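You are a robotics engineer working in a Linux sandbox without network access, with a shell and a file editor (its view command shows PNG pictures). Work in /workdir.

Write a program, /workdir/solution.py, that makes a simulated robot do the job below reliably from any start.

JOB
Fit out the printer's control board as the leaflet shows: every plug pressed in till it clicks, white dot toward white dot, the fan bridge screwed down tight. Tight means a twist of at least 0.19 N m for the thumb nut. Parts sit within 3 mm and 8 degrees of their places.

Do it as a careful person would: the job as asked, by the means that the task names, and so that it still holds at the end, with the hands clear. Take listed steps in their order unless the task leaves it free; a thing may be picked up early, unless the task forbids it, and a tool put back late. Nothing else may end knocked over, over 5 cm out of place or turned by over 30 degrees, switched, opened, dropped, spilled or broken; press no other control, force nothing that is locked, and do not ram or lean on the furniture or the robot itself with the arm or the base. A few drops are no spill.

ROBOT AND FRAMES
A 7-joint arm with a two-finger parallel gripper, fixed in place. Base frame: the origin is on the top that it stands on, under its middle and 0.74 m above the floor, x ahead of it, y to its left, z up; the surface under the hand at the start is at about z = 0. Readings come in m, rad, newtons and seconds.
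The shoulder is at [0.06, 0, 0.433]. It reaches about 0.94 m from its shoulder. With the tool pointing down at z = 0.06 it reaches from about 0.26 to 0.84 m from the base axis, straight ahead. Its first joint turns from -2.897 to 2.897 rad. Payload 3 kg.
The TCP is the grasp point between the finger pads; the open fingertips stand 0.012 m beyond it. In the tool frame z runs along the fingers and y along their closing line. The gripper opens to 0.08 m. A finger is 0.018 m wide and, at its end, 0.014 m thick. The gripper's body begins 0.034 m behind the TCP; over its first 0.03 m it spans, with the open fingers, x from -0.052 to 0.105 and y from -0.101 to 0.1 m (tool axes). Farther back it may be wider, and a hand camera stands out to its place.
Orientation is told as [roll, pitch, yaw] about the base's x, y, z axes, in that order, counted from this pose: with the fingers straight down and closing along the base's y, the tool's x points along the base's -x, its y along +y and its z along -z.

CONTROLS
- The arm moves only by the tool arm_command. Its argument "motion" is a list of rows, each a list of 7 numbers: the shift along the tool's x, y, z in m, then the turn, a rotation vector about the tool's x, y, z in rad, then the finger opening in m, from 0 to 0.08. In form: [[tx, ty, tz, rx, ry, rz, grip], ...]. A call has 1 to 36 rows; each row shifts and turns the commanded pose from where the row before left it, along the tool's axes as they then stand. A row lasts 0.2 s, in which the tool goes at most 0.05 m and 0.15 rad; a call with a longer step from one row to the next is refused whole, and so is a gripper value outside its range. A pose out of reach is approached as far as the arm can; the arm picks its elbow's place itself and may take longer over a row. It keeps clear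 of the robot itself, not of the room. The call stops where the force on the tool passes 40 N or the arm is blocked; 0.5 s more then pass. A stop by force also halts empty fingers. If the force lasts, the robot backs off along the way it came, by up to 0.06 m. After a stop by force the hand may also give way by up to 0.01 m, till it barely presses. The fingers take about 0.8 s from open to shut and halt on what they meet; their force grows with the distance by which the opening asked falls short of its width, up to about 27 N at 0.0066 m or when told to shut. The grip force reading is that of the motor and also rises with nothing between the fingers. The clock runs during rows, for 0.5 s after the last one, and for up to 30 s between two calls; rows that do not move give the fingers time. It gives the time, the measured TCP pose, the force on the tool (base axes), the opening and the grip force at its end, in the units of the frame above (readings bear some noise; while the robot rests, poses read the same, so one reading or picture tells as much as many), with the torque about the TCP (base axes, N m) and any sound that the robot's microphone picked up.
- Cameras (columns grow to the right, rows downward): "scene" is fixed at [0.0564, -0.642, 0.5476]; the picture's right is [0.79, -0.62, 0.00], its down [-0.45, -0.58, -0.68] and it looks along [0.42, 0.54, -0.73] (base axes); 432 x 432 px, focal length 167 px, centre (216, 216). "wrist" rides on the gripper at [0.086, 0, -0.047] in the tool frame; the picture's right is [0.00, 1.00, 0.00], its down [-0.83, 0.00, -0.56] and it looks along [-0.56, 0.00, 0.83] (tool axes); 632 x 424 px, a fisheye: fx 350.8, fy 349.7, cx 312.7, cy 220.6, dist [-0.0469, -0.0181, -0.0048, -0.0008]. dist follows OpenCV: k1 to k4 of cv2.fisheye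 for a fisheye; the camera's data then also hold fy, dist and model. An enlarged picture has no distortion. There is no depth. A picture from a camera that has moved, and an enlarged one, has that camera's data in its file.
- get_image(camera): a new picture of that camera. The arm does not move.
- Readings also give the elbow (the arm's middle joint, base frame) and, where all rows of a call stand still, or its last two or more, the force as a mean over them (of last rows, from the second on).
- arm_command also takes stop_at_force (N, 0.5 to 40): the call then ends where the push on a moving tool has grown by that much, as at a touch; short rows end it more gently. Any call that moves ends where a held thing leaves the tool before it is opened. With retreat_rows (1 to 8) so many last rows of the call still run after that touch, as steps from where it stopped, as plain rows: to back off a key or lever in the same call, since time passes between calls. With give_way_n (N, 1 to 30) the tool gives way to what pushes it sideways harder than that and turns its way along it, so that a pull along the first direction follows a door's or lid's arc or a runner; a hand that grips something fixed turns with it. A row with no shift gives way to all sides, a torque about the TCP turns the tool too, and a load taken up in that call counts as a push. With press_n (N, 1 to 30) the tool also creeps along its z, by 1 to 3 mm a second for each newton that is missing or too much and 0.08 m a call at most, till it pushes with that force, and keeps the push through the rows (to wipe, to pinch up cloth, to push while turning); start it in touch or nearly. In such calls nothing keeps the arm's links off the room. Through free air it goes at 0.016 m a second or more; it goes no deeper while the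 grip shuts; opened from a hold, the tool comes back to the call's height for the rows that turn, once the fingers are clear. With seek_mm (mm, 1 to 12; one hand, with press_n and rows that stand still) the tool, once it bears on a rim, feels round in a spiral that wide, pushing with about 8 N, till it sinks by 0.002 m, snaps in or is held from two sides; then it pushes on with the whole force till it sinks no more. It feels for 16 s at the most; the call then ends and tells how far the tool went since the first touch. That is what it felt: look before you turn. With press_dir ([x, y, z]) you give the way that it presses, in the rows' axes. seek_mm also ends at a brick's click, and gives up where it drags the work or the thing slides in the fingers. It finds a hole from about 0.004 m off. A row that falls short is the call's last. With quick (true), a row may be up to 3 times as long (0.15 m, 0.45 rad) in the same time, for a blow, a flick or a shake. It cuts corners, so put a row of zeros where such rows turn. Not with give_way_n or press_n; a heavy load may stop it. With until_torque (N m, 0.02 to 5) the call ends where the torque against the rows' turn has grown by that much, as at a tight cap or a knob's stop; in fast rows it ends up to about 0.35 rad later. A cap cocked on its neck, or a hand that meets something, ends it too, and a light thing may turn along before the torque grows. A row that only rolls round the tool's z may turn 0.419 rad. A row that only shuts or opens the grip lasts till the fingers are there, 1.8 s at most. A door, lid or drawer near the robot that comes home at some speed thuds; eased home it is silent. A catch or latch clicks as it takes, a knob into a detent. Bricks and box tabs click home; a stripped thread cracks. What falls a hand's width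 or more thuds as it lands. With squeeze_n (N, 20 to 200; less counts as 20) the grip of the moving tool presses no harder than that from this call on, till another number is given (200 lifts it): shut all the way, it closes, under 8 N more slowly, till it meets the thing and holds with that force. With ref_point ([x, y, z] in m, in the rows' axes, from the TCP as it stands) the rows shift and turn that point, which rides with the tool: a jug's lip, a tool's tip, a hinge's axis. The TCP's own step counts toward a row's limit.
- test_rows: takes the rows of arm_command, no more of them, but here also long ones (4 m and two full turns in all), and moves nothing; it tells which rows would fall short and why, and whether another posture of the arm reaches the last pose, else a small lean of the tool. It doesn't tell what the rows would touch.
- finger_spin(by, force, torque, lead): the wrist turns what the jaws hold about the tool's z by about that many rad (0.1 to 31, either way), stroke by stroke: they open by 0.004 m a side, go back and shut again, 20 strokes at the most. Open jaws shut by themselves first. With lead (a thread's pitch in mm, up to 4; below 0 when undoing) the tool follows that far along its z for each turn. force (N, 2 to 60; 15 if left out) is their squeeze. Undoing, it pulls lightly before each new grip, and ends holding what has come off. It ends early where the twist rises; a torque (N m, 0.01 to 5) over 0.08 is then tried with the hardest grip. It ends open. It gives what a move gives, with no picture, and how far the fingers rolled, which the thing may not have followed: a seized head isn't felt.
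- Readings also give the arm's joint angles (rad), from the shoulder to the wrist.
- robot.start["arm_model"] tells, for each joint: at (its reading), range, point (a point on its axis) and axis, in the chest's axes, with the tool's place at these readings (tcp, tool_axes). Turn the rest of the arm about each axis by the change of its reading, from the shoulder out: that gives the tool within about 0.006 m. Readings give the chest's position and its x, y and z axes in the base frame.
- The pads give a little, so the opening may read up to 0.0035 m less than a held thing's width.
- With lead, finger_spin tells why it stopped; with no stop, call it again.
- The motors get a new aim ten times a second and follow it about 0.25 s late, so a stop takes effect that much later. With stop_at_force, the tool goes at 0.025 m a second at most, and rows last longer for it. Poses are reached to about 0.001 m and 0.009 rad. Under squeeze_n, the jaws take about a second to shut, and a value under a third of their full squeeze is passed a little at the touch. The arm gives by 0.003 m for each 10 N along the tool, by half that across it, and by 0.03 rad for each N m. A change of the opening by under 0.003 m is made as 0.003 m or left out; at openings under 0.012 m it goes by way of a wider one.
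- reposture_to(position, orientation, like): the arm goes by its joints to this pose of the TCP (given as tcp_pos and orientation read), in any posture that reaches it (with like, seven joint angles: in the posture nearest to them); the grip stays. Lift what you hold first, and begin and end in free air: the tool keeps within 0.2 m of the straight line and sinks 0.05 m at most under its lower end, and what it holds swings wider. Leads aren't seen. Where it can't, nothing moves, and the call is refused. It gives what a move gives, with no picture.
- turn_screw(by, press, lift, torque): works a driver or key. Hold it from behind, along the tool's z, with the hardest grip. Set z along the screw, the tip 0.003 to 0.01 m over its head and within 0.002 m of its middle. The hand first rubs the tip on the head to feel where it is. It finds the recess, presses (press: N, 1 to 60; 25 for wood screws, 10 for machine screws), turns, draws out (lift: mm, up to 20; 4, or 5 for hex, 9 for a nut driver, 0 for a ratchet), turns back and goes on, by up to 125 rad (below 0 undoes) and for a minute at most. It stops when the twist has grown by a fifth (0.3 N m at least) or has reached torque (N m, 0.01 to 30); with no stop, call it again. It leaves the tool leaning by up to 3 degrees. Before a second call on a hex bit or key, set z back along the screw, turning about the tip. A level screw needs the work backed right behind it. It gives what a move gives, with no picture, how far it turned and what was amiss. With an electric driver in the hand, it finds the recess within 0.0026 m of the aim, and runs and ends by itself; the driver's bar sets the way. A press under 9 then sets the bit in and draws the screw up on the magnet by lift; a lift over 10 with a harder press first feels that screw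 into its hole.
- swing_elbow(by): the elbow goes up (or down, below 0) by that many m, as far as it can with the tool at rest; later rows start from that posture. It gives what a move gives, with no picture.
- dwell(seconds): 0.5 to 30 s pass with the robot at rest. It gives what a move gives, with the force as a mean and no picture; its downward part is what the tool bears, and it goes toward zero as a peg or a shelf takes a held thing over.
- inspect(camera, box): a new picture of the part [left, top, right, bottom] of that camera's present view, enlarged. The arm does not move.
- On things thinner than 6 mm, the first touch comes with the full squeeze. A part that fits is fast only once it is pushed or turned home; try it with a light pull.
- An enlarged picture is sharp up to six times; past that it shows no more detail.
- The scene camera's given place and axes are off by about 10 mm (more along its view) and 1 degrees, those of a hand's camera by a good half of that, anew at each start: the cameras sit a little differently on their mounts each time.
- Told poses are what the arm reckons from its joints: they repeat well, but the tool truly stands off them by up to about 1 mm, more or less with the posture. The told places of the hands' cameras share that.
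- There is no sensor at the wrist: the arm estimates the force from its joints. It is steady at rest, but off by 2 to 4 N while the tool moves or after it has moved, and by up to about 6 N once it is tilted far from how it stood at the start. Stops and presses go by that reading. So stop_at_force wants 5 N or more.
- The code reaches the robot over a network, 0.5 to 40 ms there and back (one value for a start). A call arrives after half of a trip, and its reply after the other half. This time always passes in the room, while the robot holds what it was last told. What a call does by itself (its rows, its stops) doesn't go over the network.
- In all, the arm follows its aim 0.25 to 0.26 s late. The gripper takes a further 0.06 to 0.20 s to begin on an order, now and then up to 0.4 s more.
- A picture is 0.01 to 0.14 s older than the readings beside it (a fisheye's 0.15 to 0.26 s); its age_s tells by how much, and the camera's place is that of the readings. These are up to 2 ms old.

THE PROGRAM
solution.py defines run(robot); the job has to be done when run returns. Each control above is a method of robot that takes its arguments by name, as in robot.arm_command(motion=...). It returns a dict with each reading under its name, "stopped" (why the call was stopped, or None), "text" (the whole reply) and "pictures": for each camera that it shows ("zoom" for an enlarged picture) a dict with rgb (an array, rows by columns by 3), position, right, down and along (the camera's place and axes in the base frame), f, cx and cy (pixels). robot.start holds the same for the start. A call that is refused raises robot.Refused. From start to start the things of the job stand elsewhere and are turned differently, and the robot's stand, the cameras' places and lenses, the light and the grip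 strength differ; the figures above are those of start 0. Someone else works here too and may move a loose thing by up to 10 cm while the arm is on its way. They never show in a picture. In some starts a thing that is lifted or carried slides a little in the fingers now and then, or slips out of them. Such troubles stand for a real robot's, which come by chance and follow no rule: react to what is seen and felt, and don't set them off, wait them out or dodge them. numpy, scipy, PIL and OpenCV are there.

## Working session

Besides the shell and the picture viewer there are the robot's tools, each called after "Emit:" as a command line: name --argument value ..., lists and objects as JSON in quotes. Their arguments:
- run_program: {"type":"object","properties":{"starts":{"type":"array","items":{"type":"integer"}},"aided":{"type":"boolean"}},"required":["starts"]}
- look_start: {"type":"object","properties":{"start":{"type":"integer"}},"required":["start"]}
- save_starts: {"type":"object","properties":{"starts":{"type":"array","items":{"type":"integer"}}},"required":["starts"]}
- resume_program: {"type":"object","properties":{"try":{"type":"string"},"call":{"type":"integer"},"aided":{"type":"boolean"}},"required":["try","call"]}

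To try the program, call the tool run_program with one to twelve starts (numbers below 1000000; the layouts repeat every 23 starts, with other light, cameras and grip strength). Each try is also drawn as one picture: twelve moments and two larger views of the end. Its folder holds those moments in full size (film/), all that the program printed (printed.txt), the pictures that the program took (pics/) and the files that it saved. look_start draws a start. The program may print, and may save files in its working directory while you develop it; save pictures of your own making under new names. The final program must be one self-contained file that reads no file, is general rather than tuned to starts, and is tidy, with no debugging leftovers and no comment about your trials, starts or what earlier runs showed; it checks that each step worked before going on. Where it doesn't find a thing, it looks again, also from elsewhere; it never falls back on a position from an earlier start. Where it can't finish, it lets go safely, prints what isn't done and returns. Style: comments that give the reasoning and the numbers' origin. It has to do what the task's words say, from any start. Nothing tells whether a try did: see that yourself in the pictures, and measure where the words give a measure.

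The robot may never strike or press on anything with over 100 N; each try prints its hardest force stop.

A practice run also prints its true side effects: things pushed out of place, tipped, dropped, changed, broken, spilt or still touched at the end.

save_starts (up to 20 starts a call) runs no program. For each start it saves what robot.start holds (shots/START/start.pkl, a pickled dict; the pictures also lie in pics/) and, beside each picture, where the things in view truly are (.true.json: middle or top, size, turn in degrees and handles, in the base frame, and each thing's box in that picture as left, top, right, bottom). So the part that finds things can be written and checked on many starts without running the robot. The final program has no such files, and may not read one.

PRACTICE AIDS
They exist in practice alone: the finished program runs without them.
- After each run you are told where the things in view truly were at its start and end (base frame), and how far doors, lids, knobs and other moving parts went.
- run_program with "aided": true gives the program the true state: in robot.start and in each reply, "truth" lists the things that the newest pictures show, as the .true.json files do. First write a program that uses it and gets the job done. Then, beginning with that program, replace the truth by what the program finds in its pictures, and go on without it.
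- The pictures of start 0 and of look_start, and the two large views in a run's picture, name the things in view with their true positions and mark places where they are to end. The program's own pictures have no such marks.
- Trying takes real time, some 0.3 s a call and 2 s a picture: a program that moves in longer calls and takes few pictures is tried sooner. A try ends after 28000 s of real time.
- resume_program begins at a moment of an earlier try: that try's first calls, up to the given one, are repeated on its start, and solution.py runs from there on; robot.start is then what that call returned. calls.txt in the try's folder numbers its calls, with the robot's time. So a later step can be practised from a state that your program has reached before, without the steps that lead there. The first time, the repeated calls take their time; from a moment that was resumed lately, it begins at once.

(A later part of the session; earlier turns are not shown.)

```bash
cd /workdir; ls; wc -l src/*.py dev/*.py; ls runs
```

```text
dev
pics
runs
shots
solution.py
src
start0
   192 src/p1_geom.py
    77 src/p2_kin.py
    73 src/p3_coll.py
   159 src/p4_things.py
   208 src/p5_view.py
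   221 src/p6_find.py
   192 src/p7_arm.py
   304 src/p8_bench.py
   208 src/p9_plan.py
   159 src/pa_job.py
     5 dev/calls.py
     9 dev/ed.py
    46 dev/ex.py
    85 dev/lib.py
    43 dev/models.py
    12 dev/mont.py
    16 dev/show.py
    14 dev/sol_dev.py
    65 dev/t_ba.py
    38 dev/t_board.py
    53 dev/t_board2.py
    18 dev/t_col.py
    41 dev/t_fing.py
    20 dev/t_fk.py
    18 dev/t_pad.py
    23 dev/t_parts.py
    24 dev/t_parts2.py
    41 dev/t_plan.py
    20 dev/t_pole.py
    20 dev/t_rec.py
     9 dev/t_rec2.py
     9 dev/t_rec3.py
    16 dev/t_rect.py
     9 dev/t_sb.py
    22 dev/t_sv.py
  2469 total
003_start0
004_start0
005_start0
006_start0
007_start0
008_start0
009_start0
010_start0
010_start13
010_start16
011_start0
011_start13
012_start0
012_start1
012_start10
012_start11
012_start2
012_start3
012_start4
012_start5
012_start6
012_start7
012_start8
012_start9
013_start12
013_start13
013_start14
013_start15
013_start16
013_start17
013_start18
013_start19
013_start20
013_start21
013_start22
014_start0
014_start3
015_start0
015_start3
016_start0
016_start3
017_start0
018_start0
```

```bash
cd /workdir; cat src/p1_geom.py src/p2_kin.py src/p3_coll.py
```

```text
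import copy
import functools
import itertools
import math

import cv2
import numpy as np
from scipy.optimize import least_squares
from scipy.spatial import ConvexHull

# ----------------------------------------------------------------------------------------------
# Geometry. Lengths are in mm and poses are 4x4 matrices; metres appear only in robot calls.
# ----------------------------------------------------------------------------------------------

X, Y, Z = np.eye(3)
norm = np.linalg.norm


def unit(v):
    return v / (norm(v, axis=-1, keepdims=True) + 1e-12)


def turn(vector):
    """Rotation matrix of a rotation vector."""
    return cv2.Rodrigues(np.array(vector, float))[0]


def turn_vector(R):
    """Rotation vector of a rotation matrix (OpenCV rounds very small turns to none)."""
    if np.trace(R) > 3 - 1e-6:
        return np.array([R[2, 1] - R[1, 2], R[0, 2] - R[2, 0], R[1, 0] - R[0, 1]]) / 2
    return cv2.Rodrigues(np.array(R, float))[0].ravel()


def about(axis, degrees):
    return turn(np.asarray(axis) * math.radians(degrees))


def pose(R=np.eye(3), p=(0, 0, 0)):
    T = np.eye(4)
    T[:3, :3], T[:3, 3] = R, p
    return T


def inverse(T):
    return pose(T[:3, :3].T, -T[:3, :3].T @ T[:3, 3])


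def apply(T, points):
    return np.asarray(points, float) @ T[:3, :3].T + T[:3, 3]


def shifted(T, by):
    return pose(T[:3, :3], T[:3, 3] + by)


def nudged(T, step):
    """T shifted by step[:3] and turned about its own origin by step[3:], in the base's axes."""
    return pose(turn(step[3:]) @ T[:3, :3], T[:3, 3] + step[:3])


def step_between(A, B):
    """The step that nudges A to B."""
    return np.r_[B[:3, 3] - A[:3, 3], turn_vector(B[:3, :3] @ A[:3, :3].T)]


def apart(A, B):
    """Distance (mm) and angle (degrees) between two poses."""
    step = step_between(A, B)
    return norm(step[:3]), math.degrees(norm(step[3:]))


def heading(v):
    return math.degrees(math.atan2(v[1], v[0]))


def level(T, z=0.0):
    """T set upright at the height z."""
    return pose(swing(T[:3, 2], Z) @ T[:3, :3], (*T[:2, 3], z))


def angle_between(a, b):
    return math.degrees(math.acos(np.clip(unit(a) @ unit(b), -1, 1)))


def swing(a, b):
    """The smallest rotation that takes direction a to direction b."""
    axis = np.cross(a, b)
    if norm(axis) < 1e-9:
        axis = np.cross(a, np.eye(3)[np.argmin(abs(a))])
    return about(unit(axis), angle_between(a, b))


def outline(w, d, x=0.0, y=0.0, corner=0.0, key=0.0):
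    """A w by d rectangle round (x, y); its corners cut by `corner`, the +x +y one by `key`."""
    points = []
    for sx, sy in ((1, 1), (-1, 1), (-1, -1), (1, -1)):
        cut = key if key and sx == sy == 1 else corner
        points.append((x + sx * (w / 2 - cut), y + sy * d / 2))
        if cut:
            points.append((x + sx * w / 2, y + sy * (d / 2 - cut)))
    return np.array(points)


def circle(r, x=0.0, y=0.0, sides=24):
    a = np.arange(sides) * 2 * math.pi / sides
    return np.c_[x + r * np.cos(a), y + r * np.sin(a)]


def rounded(w, d, r):
    """A w by d rectangle with corners of radius r."""
    quarter = circle(r, w / 2 - r, d / 2 - r, 16)[:5]
    return np.vstack([quarter * signs for signs in itertools.product((-1, 1), repeat=2)])


def stack(*layers):
    """Corners of the convex solid spanned by (outline, height) layers."""
    return np.vstack([np.c_[xy, np.full(len(xy), z)] for xy, z in layers])


def prism(xy, z0, z1):
    return stack((xy, z0), (xy, z1))


def block(w, d, z0, z1, x=0.0, y=0.0, bevel=0.0):
    """A box, with all its edges bevelled if asked."""
    if not bevel:
        return prism(outline(w, d, x, y), z0, z1)
    end, side = outline(w - 2 * bevel, d - 2 * bevel, x, y), outline(w, d, x, y, bevel)
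    return stack((end, z0), (side, z0 + bevel), (side, z1 - bevel), (end, z1))


class Shape:
    """A thing made of (colour, corners) convex solids, with sample points along their edges.

    `fillers` are solids that hide and colour like the rest, but whose edges aren't looked for.
    """

    def __init__(self, solids, spacing=1.2, fillers=()):
        edged, solids = sum(len(corners) for _, corners in solids), [*solids, *fillers]
        self.colours = [colour for colour, _ in solids]
        self.corners = np.vstack([corners for _, corners in solids])
        self.spans, self.first_face, planes, samples = [], [], [], []
        first = 0
        for _, corners in solids:
            hull = ConvexHull(corners)
            self.spans.append(slice(first, first + len(corners)))
            self.first_face.append(len(planes))
            planes += list(np.unique(hull.equations.round(5), axis=0))
            for i, triangle in enumerate(hull.simplices):
                for k, j in enumerate(hull.neighbors[i]):
                    a, b = np.delete(triangle, k)
                    na, nb = hull.equations[i, :3], hull.equations[j, :3]
                    length = norm(corners[a] - corners[b])
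                    if j > i and na @ nb < 0.9999 and length > 0.45 and first < edged:
                        n = max(1, round(length / spacing))
                        samples += [(first + a, first + b, (m + 0.5) / n, *na, *nb) for m in range(n)]
            first += len(corners)
        samples = np.array(samples)
        self.planes = np.array(planes, np.float32)
        self.ends, self.share = samples[:, :2].astype(int), samples[:, 2:3]
        a, b = self.corners[self.ends[:, 0]], self.corners[self.ends[:, 1]]
        self.points, self.tangents = a + self.share * (b - a), unit(b - a)
        self.side_a, self.side_b = samples[:, 3:6], samples[:, 6:9]
        # Facets that meet at under 25 degrees stand for a round face: only its contour shows.
        self.sharp = (self.side_a * self.side_b).sum(1) < math.cos(math.radians(25))
        self.low, self.high = self.corners.min(0), self.corners.max(0)
        self.middle = (self.low + self.high) / 2

    def crossings(self, origins, directions):
        """Distances at which each ray enters and leaves each solid."""
        height = origins.astype(np.float32) @ self.planes[:, :3].T + self.planes[:, 3]
        rate = directions.astype(np.float32) @ self.planes[:, :3].T + np.float32(1e-9)
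        t = -height / rate
        enter = np.maximum.reduceat(np.where(rate < 0, t, -np.inf), self.first_face, axis=1)
        leave = np.minimum.reduceat(np.where(rate > 0, t, np.inf), self.first_face, axis=1)
        return enter, leave

    def hides(self, points, eye):
        enter, leave = self.crossings(points, unit(eye - points))
        return (np.minimum(leave, norm(eye - points, axis=1)[:, None]) - np.maximum(enter, 0) > 0.05).any(1)

    def first_hit(self, origins, directions):
        """Index of the solid that each ray meets first, or -1."""
        enter, leave = self.crossings(origins, directions)
        enter[leave <= enter] = np.inf
        return np.where(np.isfinite(enter).any(1), enter.argmin(1), -1)

    def facing_edges(self, eye):
        sight = eye - self.points
        a, b = (sight * self.side_a).sum(1) > 0, (sight * self.side_b).sum(1) > 0
        return np.flatnonzero(np.where(self.sharp, a | b, a ^ b))
# ----------------------------------------------------------------------------------------------
# The arm's kinematics
# ----------------------------------------------------------------------------------------------

# Link vectors of robot.start["arm_model"] with all joints turned back to zero. There the joint
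# axes are z, y, z, y, z, y, z and the tool's axes are the base's.
SHOULDER = np.array([60.0, 0, 433])
UPPER_ARM = np.array([82.5, 0, 316])
FOREARM = np.array([-82.5, 0, 384])
WRIST_TO_TCP = np.array([-88.0, 0, 207])
JOINT_LOW = np.array([-2.862, -1.728, -2.862, 0.105, -2.862, -0.576, -3.648])
JOINT_HIGH = np.array([2.862, 1.728, 2.862, 3.037, 2.862, 3.124, 2.077])
FINGERS_DOWN = np.diag([-1.0, 1, -1])


def _spin(angles, i, j):
    R = np.zeros(np.shape(angles) + (3, 3))
    R[..., 3 - i - j, 3 - i - j] = 1
    R[..., i, i] = R[..., j, j] = np.cos(angles)
    R[..., j, i] = np.sin(angles)
    R[..., i, j] = -R[..., j, i]
    return R


def spin_y(angles):
    return _spin(angles, 2, 0)


def spin_z(angles):
    return _spin(angles, 0, 1)


def forward(q):
    """Tool pose, elbow and wrist for joint angles q."""
    R = spin_z(q[0]) @ spin_y(q[1]) @ spin_z(q[2])
    elbow = SHOULDER + R @ UPPER_ARM
    R = R @ spin_y(q[3])
    wrist = elbow + R @ FOREARM
    R = R @ spin_z(q[4]) @ spin_y(q[5])
    return pose(R @ spin_z(q[6]), wrist + R @ WRIST_TO_TCP), elbow, wrist


_ROLLS = np.arange(JOINT_LOW[6] + 0.03, JOINT_HIGH[6] - 0.02, 0.04)
_UNROLL = spin_z(-_ROLLS)


def postures(T):
    """All joint postures that reach the tool pose T, in closed form for each last-joint angle."""
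    R6 = T[:3, :3] @ _UNROLL
    v6 = (T[:3, 3] - SHOULDER) @ R6 - WRIST_TO_TCP      # shoulder to wrist, in link 6's axes
    upper, fore = norm(UPPER_ARM), norm(FOREARM)
    bend = ((v6 ** 2).sum(1) - upper ** 2 - fore ** 2) / (2 * upper * fore)
    stretched = math.asin(UPPER_ARM[0] / upper) - math.asin(FOREARM[0] / fore)
    q4 = stretched + np.arccos(np.clip(bend, -1, 1))
    v4 = UPPER_ARM @ spin_y(q4) + FOREARM               # the same line in the forearm's axes
    ratio = v4[:, 2] / np.hypot(v6[:, 0], v6[:, 2])
    i = np.repeat(np.flatnonzero((abs(bend) < 1) & (abs(ratio) < 1)), 2)
    if not len(i):
        return np.zeros((0, 7))
    R6, v6, q4, v4 = R6[i], v6[i], q4[i], v4[i]
    q6 = np.resize([1, -1], len(i)) * np.arccos(ratio[i]) - np.arctan2(v6[:, 0], v6[:, 2])
    v5 = np.einsum("nij,nj->ni", spin_y(q6), v6)
    q5 = np.arctan2(0, v4[:, 0]) - np.arctan2(v5[:, 1], v5[:, 0])
    R3 = R6 @ spin_y(-q6) @ spin_z(-q5) @ spin_y(-q4)
    q = np.c_[np.arctan2(R3[:, 1, 2], R3[:, 0, 2]), np.arccos(np.clip(R3[:, 2, 2], -1, 1)),
              np.arctan2(R3[:, 2, 1], -R3[:, 2, 0]), q4, q5, q6, _ROLLS[i]]
    q = np.vstack([q, q * [1, -1, 1, 1, 1, 1, 1] + [math.pi, 0, math.pi, 0, 0, 0, 0]])
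    q[:, :6] = (q[:, :6] + math.pi) % (2 * math.pi) - math.pi
    return q[((q > JOINT_LOW + 0.02) & (q < JOINT_HIGH - 0.02)).all(1)]


def strain(q):
    """How awkward a posture is: joints near their stops, the arm stretched, the elbow swung out."""
    room = np.minimum(q - JOINT_LOW, JOINT_HIGH - q)
    return (3 * (np.maximum(1 - room / 0.35, 0) ** 2).sum(-1)
            + 3 * np.maximum((1.0 - q[..., 3]) / 0.5, 0) ** 2
            + 0.5 * q[..., 2] ** 2 + 0.15 * q[..., 4] ** 2)
# ----------------------------------------------------------------------------------------------
# Clearance between the robot and the room. A box is a row: centre, axes (by columns), half
# sizes, and a padding all round.
# ----------------------------------------------------------------------------------------------

def box(low, high, padding=0.0, T=np.eye(4)):
    low, high = np.array(low, float), np.array(high, float)
    return np.r_[apply(T, (low + high) / 2), T[:3, :3].ravel(), abs(high - low) / 2, padding]


def placed(boxes, T):
    out = boxes.copy()
    out[:, :3] = apply(T, boxes[:, :3])
    out[:, 3:12] = (T[:3, :3] @ boxes[:, 3:12].reshape(-1, 3, 3)).reshape(-1, 9)
    return out


def lowest(boxes, up):
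    """How low the boxes reach, along the direction `up`."""
    reach = (abs(up @ boxes[:, 3:12].reshape(-1, 3, 3)) * boxes[:, 12:15]).sum(1) + boxes[:, 15]
    return (boxes[:, :3] @ up - reach).min()


def gap(first, second, enough=25.0):
    """The smallest gap between two sets of boxes, by separating axes; at most `enough`."""
    A, B = first[:, 3:12].reshape(-1, 3, 3), second[:, 3:12].reshape(-1, 3, 3)
    A2, B2 = A * first[:, None, 12:15], B * second[:, None, 12:15]
    rough = (abs(first[:, None, :3] - second[:, :3]) - abs(A2).sum(2)[:, None] - abs(B2).sum(2)).max(2)
    padding = first[:, None, 15] + second[:, 15]
    i, j = np.nonzero(rough - padding < enough)
    if not len(i):
        return enough
    a, b = A[i].transpose(0, 2, 1), B[j].transpose(0, 2, 1)
    between = first[i, :3] - second[j, :3]
    crossed = np.cross(a[:, :, None], b[:, None]).reshape(-1, 9, 3) + 1e-6 * a[:, :1]
    axes = unit(np.concatenate([a, b, crossed, between[:, None] + 1e-6], 1))
    gaps = abs(axes @ between[..., None])[..., 0] - abs(axes @ np.concatenate([A2[i], B2[j]], 2)).sum(2)
    return min(enough, (gaps.max(1) - padding[i, j]).min())


# The hand in the tool frame, measured in enlarged side views of it.
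TIP, FINGER_HALF = 12.3, 9.3
HAND = np.array([
    box((-21, -102, -52), (21, 102, -34), 2), box((-26, -103, -75), (26, 103, -52), 2),
    box((-32, -104, -126), (32, 104, -75), 2),
    box((-52, -17, -83), (-26, 17, -45), 2),                                # block opposite the camera
    box((-12, -13, -12), (12, 13, 12), 2, pose(about(Y, -34.3), (92, 0, -66))),   # camera
    box((26, -7, -100), (85, 7, -68), 2),                                   # its bracket
    box((-25, -85, -150), (25, 85, -120), 20), box((0, 0, -245), (0, 0, -170), 54)])

# The table; the plate that the arm stands on, which overhangs it; the arm's own trunk; its mast.
TABLE = np.array([box((-2000, -2000, -100), (2000, 2000, 0))])
STAND = np.array([box((-300, -130, 72), (147, 222, 103), 4), box((-300, -95, 0), (100, 185, 72)),
                  box((-20, 0, 100), (60, 0, 170), 75), box((60, 0, 100), (60, 0, 440), 75),
                  box((-165, 168, 100), (-165, 168, 2000), 55)])


def fingers(opening, closed=None):
    """The fingers at this opening, or all that they sweep in closing from there to `closed`."""
    inner, outer = (opening if closed is None else closed) / 2, opening / 2
    steps = ((FINGER_HALF, 14.5, -8, TIP), (10.5, 21, -18, -8), (10.5, 27, -34, -18))
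    return np.array([[0, side * (inner + outer + thick) / 2, (z0 + z1) / 2, *np.eye(3).ravel(),
                      half, (outer + thick - inner) / 2, (z1 - z0) / 2, 0]
                     for half, thick, z0, z1 in steps for side in (-1, 1)])


def forearm(q):
    """The tool pose for joint angles q, and boxes round the forearm and the wrist's cross joint."""
    T, elbow, wrist = forward(q)
    across = unit(np.cross(T[:3, 2], T[:3, 3] - wrist))
    along = unit(elbow - wrist - across * ((elbow - wrist) @ across))
    frame = pose(np.c_[np.cross(across, along), across, along], wrist)
    return T, np.array([box((0, -70, 0), (0, 70, 130), 58, frame), box((0, 0, 130), (0, 0, 390), 85, frame)])
```

```bash
cd /workdir; cat src/p4_things.py
```

```text
# ----------------------------------------------------------------------------------------------
# The things of the job. All sizes were measured by fitting these models to enlarged pictures.
# A part's frame: the middle of its underside, z up as it is fitted, its white dot toward +y.
# ----------------------------------------------------------------------------------------------

class Kind:
    """A kind of part.

    `blocks` are (w, d, z0, z1, y, axes): its bulk, and the axes along which fingers may close on
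    each piece. `turns` are the turns about z that leave it the same. `lean` is how far from
    upright it may be let go on the table and still settle upright, about half its tipping angle.
    `mark` is the pose of its white dot.
    """

    def __init__(self, name, main, solids, blocks, turns=(0,), lean=0, mark=None, fillers=(), spacing=1.0):
        self.name, self.main, self.blocks, self.turns, self.lean = name, main, blocks, turns, lean
        self.mark = mark
        self.shape = Shape(solids + ([] if mark is None else [dot(mark)]), spacing, fillers)
        self.boxes = np.array([box((-w / 2, y - d / 2, z0), (w / 2, y + d / 2, z1)) for w, d, z0, z1, y, _ in blocks])
        self.height = self.shape.high[2]
        self.radius = norm(self.shape.high - self.shape.low) / 2
        self.round = len(turns) > 2


def keyed_foot(w, d, height, key):
    side = outline(w, d, key=key)
    return stack((outline(w - 1.6, d - 1.6, key=key - 0.5), 0), (side, 0.8), (side, height))


def dot(T):
    return "white", apply(T, prism(circle(1.5, sides=12), 0, 0.1))


def driver(name, colour):
    return Kind(name, colour,
                [("black", keyed_foot(12.4, 19, 8, 3)), ("purple", block(16.5, 25, 8, 9.6, bevel=0.3)),
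                 (colour, block(13.2, 13.7, 9.6, 11.7, 0, -1)),
                 *[(colour, block(1.4, 13.6, 11.7, 22.9, x, -1)) for x in (-5.75, 5.75)]],
                [(12.4, 19, 0, 8, 0, ""), (16.5, 25, 8, 9.6, 0, "xy"), (13.2, 13.7, 9.6, 22.9, -1, "xy")],
                lean=13, mark=pose(p=(5.4, 9.6, 9.6)), fillers=[(colour, block(11.5, 13.4, 11.7, 22.8, 0, -1))])


def fuse(name, colour):
    blades = [stack((outline(0.3, 3.5, 0, y), 0), (outline(1.2, 5.2, 0, y), 0.7), (outline(1.2, 5.2, 0, y), 6.7))
              for y in (-4.6, 4.6)]
    return Kind(name, colour, [(colour, block(5.3, 19, 6.7, 19, bevel=0.7)), *[("white", b) for b in blades]],
                [(1.2, 14.4, 0, 6.7, 0, ""), (5.3, 19, 6.7, 19, 0, "xy")], turns=(0, 180))


ANY_TURN = tuple(range(0, 360, 15))
BLUE, GOLD = driver("blue driver", "blue"), driver("gold driver", "yellow")
RED, YELLOW = fuse("red fuse", "red"), fuse("yellow fuse", "yellow")
GREEN = Kind("green plug", "green",
             [("green", keyed_foot(12, 9, 7.9, 2.5)), ("green", block(15, 15, 7.9, 21.8, bevel=0.8)),
              *[("black", block(4.6, 0.1, 10.8, 16.9, x, -7.55)) for x in (-3.6, 3.6)]],
             [(12, 9, 0, 7.9, 0, ""), (15, 15, 7.9, 21.8, 0, "xy")], lean=10, mark=pose(p=(5, 5, 21.8)))
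RELAY = Kind("relay", "orange",
             [("black", keyed_foot(12, 16, 5.9, 3)), ("orange", block(17, 22, 5.9, 23.8, bevel=0.8))],
             [(12, 16, 0, 5.9, 0, ""), (17, 22, 5.9, 23.8, 0, "xy")], lean=10, mark=pose(p=(5.5, 8, 23.8)))
RADIO = Kind("wireless module", "blue",
             [("black", keyed_foot(6, 19, 7.9, 2)), ("blue", block(1.6, 24, 7.9, 39.9)),
              ("white", block(2.6, 21.2, 10.2, 29.4, -2.0, bevel=0.5)), ("black", block(2.6, 20.2, 10.4, 29.4, 2.0)),
              *[("yellow", block(0.1, 1.2, 32, 38, -0.85, y)) for y in np.arange(-8.6, 4, 3)]],
             [(6, 19, 0, 7.9, 0, ""), (1.6, 24, 7.9, 39.9, 0, "y"), (6.7, 21.2, 10.2, 29.4, 0, "x")],
             mark=pose(about(Y, -90), (-0.8, 9, 36)))
STICK = Kind("firmware stick", "teal",
             [("white", block(4.4, 12.1, 0, 12.4)),
              ("teal", stack((rounded(8.3, 18, 3), 12.4), (rounded(8.3, 18, 3), 40.4), (rounded(5.3, 15, 1.5), 42)))],
             [(4.4, 12.1, 0, 12.4, 0, ""), (8.3, 18, 12.4, 42, 0, "xy")], turns=(0, 180))
SPACER = Kind("spacer", "white",
              [("white", stack((circle(7.4), 0), (circle(8), 0.6), (circle(8), 33.4), (circle(7.4), 34))),
               ("any", prism(circle(3.3), -0.03, 34.03))], [(16, 16, 0, 34, 0, "y")], ANY_TURN, lean=12)
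NUT = Kind("thumb nut", "yellow",
           [("yellow", prism(circle(12.4), 5, 14)), ("any", prism(circle(3.35), -0.03, 14.03))],
           [(14, 14, 0, 5, 0, ""), (24.6, 24.6, 5, 14, 0, "y")], ANY_TURN, lean=20,
           fillers=[("yellow", prism(circle(7), 0, 5))])
BRIDGE = Kind("fan bridge", "orange",
              [("orange", block(220, 44, 0, 4)), *[("any", prism(circle(3.45, x, 0, 12), -0.03, 4.03)) for x in (-96, 96)],
               *[("black", prism(rounded(40, 40, 3) + [x, 0], 4, 14)) for x in (-46, 0, 46)],
               *[("white", prism(circle(8.2, x, 0, 16), 14, 14.03)) for x in (-46, 0, 46)]],
              [(220, 44, 0, 4, 0, "y"), (132, 40, 4, 14, 0, "y")], turns=(0, 180), lean=20, spacing=2)
KINDS = (BLUE, GOLD, GREEN, RED, YELLOW, RELAY, RADIO, STICK, SPACER, BRIDGE, NUT)

# The board's frame: the middle of the circuit board's top, x along it, y toward the leaflet.
BOARD_TOP = 9.8
POSTS = ((-96, 35), (96, 35))
POST_TOP = 45.4
SEAT = 1.4          # the sockets' floor
SOCKETS = [  # plug, x, y, opening w and d, height; in the leaflet's order (its steps 2 to 7)
    *[(BLUE, x, 35, 13.05, 19.6, 7.4) for x in (-64, -32, 0, 32)], (GOLD, 64, 35, 13.05, 19.6, 7.4),
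    *[(GREEN, x, -40, 12.6, 9.6, 7.4) for x in (-92, -66, -40)],
    (RED, -12, -40, 1.8, 15, 6.3), (YELLOW, 10, -40, 1.8, 15, 6.3), (RELAY, 38, -40, 12.6, 16.6, 5.4),
    (RADIO, 68, -40, 6.6, 19.6, 7.4), (STICK, 94, -40, 5, 12.5, 10.5)]


def board_model():
    solids = [("pcb", block(220, 140, -1.6, 0))]
    boxes = [box((-110, -70, -6), (110, 70, 0)), box((-129, -87, -10), (129, 87, -5.7)),
             box((-105, -8, 0), (-83, 2, 8)), box((-71, 61, 0), (71, 68, 6))]
    for kind, x, y, w, d, h in SOCKETS:
        wall = 1.5 if kind is STICK else 2
        profile = ((wall, 0), (wall, h), (1, h), (0, h - 1), (0, 0))    # with the 1 mm lead-in
        solids += [("any", stack(*[(outline(w + 2 * out, d + 2 * out, x, y)[[k - 1, k]], z) for out, z in profile]))
                   for k in range(4)]
        boxes.append(box((x - w / 2 - wall, y - d / 2 - wall, 0), (x + w / 2 + wall, y + d / 2 + wall, h)))
        if len(kind.turns) == 1:
            solids.append(dot(pose(p=(x + w / 2 + 2.7, y + d / 2 + 6.2, -0.05))))
    solids += [("any", block(12.7, 6.3, 0, 6, x, 64.5)) for x in range(-64, 65, 32)]
    solids += [("any", prism(circle(4, x, -3, 16), 0, 7.8)) for x in (-100, -88)]
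    for x, y in POSTS:
        thread, tip = circle(3.05, x, y, 16), circle(2.2, x, y, 16)
        solids += [("any", prism(circle(2.8, x, y, 16), 0, 35.4)),
                   ("any", stack((thread, 35.4), (thread, 45.1), (tip, POST_TOP)))]
        boxes.append(box((x - 3, y - 3, 0), (x + 3, y + 3, POST_TOP)))
    return Shape(solids, 1.6, [("any", block(258, 174, -9.8, -5.8))]), np.array(boxes)


BOARD, BOARD_BOXES = board_model()
WALL = np.array([box((-2000, 390, 0), (2000, 900, 2000))])      # behind the leaflet, with its cable trunk
PCB, PLATE = Shape([("pcb", block(220, 140, -1.6, 0))], 50), Shape([("white", block(258, 174, -9.8, -5.8))], 50)
TERMINALS = Shape([("green", block(w + 5, d + 5, 0, h, x, y)) for kind, x, y, w, d, h in SOCKETS if kind is GREEN], 50)


def holder_model(pockets):
    """A 6 mm tray with pockets (x, y, w, d) whose walls stand 4.5 mm high."""
    solids = [("white", block(w, d, 6, 10.5, x, y)) for x, y, w, d in pockets]
    solids.append(("white", prism(rounded(188, 128, 8), 0, 6)))
    return Shape(solids, 2.5), np.array([box(corners.min(0), corners.max(0)) for _, corners in solids])


DRIVER_HOLDER = holder_model([(x, y, 17.6, 24.2) for x in (-60, 0, 60) for y in (-35, 35)])
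PLUG_HOLDER = holder_model([*[(x, 35, 17.2, 14.2) for x in (-69, -22, 25)], (70, 35, 11.2, 24.2),
                            (-69.5, -35, 6.2, 19.4), (-24, -35, 6.2, 19.4), (46, -35, 9.5, 17.2)])

# The leaflet is a card folded like a roof; its frame is the middle of its front foot.
LEAFLET_HALF, LEAFLET_RIDGE, LEAFLET_BACK = 209, np.array([0, 147, 265]), 190
LEAFLET = Shape([("white", np.array([side * LEAFLET_HALF * X + corner for side in (-1, 1)
                                     for corner in (0 * Y, LEAFLET_RIDGE, LEAFLET_BACK * Y)]))], 6)
LEAFLET_BOXES = np.array([
    box((-LEAFLET_HALF, 0, 0), (LEAFLET_HALF, 0, norm(LEAFLET_RIDGE - foot)), 6, pose(swing(Z, LEAFLET_RIDGE - foot), foot))
    for foot in np.outer(np.linspace(0, LEAFLET_BACK, 4), Y)])


@functools.lru_cache
def finger_shape(opening):
    """The fingers as they hide things from the wrist camera (tool frame)."""
    solids = []
    for side in (-1, 1):
        y = side * (opening / 2 + 7)
        solids += [("any", block(19, 15, -7, 12.8, 0, y)),
                   ("any", stack((outline(21, 10, 0, y + side * 4), -7), (outline(23, 18, 0, y + side * 13), -34)))]
    return Shape(solids, spacing=50)


def pad_shape(opening):
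    """The black finger pads, which show wider on the camera's side; a filler covers their grooved faces."""
    return Shape([("black", block(w, d, -4.75, 10.73, x, side * (opening + d) / 2))
                  for w, d, x in ((17.5, 8.35, -0.05), (0.1, 9.37, 8.75)) for side in (-1, 1)], 0.6,
                 [("any", block(18, 2, -5, 11, 0, side * (opening / 2 + 0.7))) for side in (-1, 1)])
```

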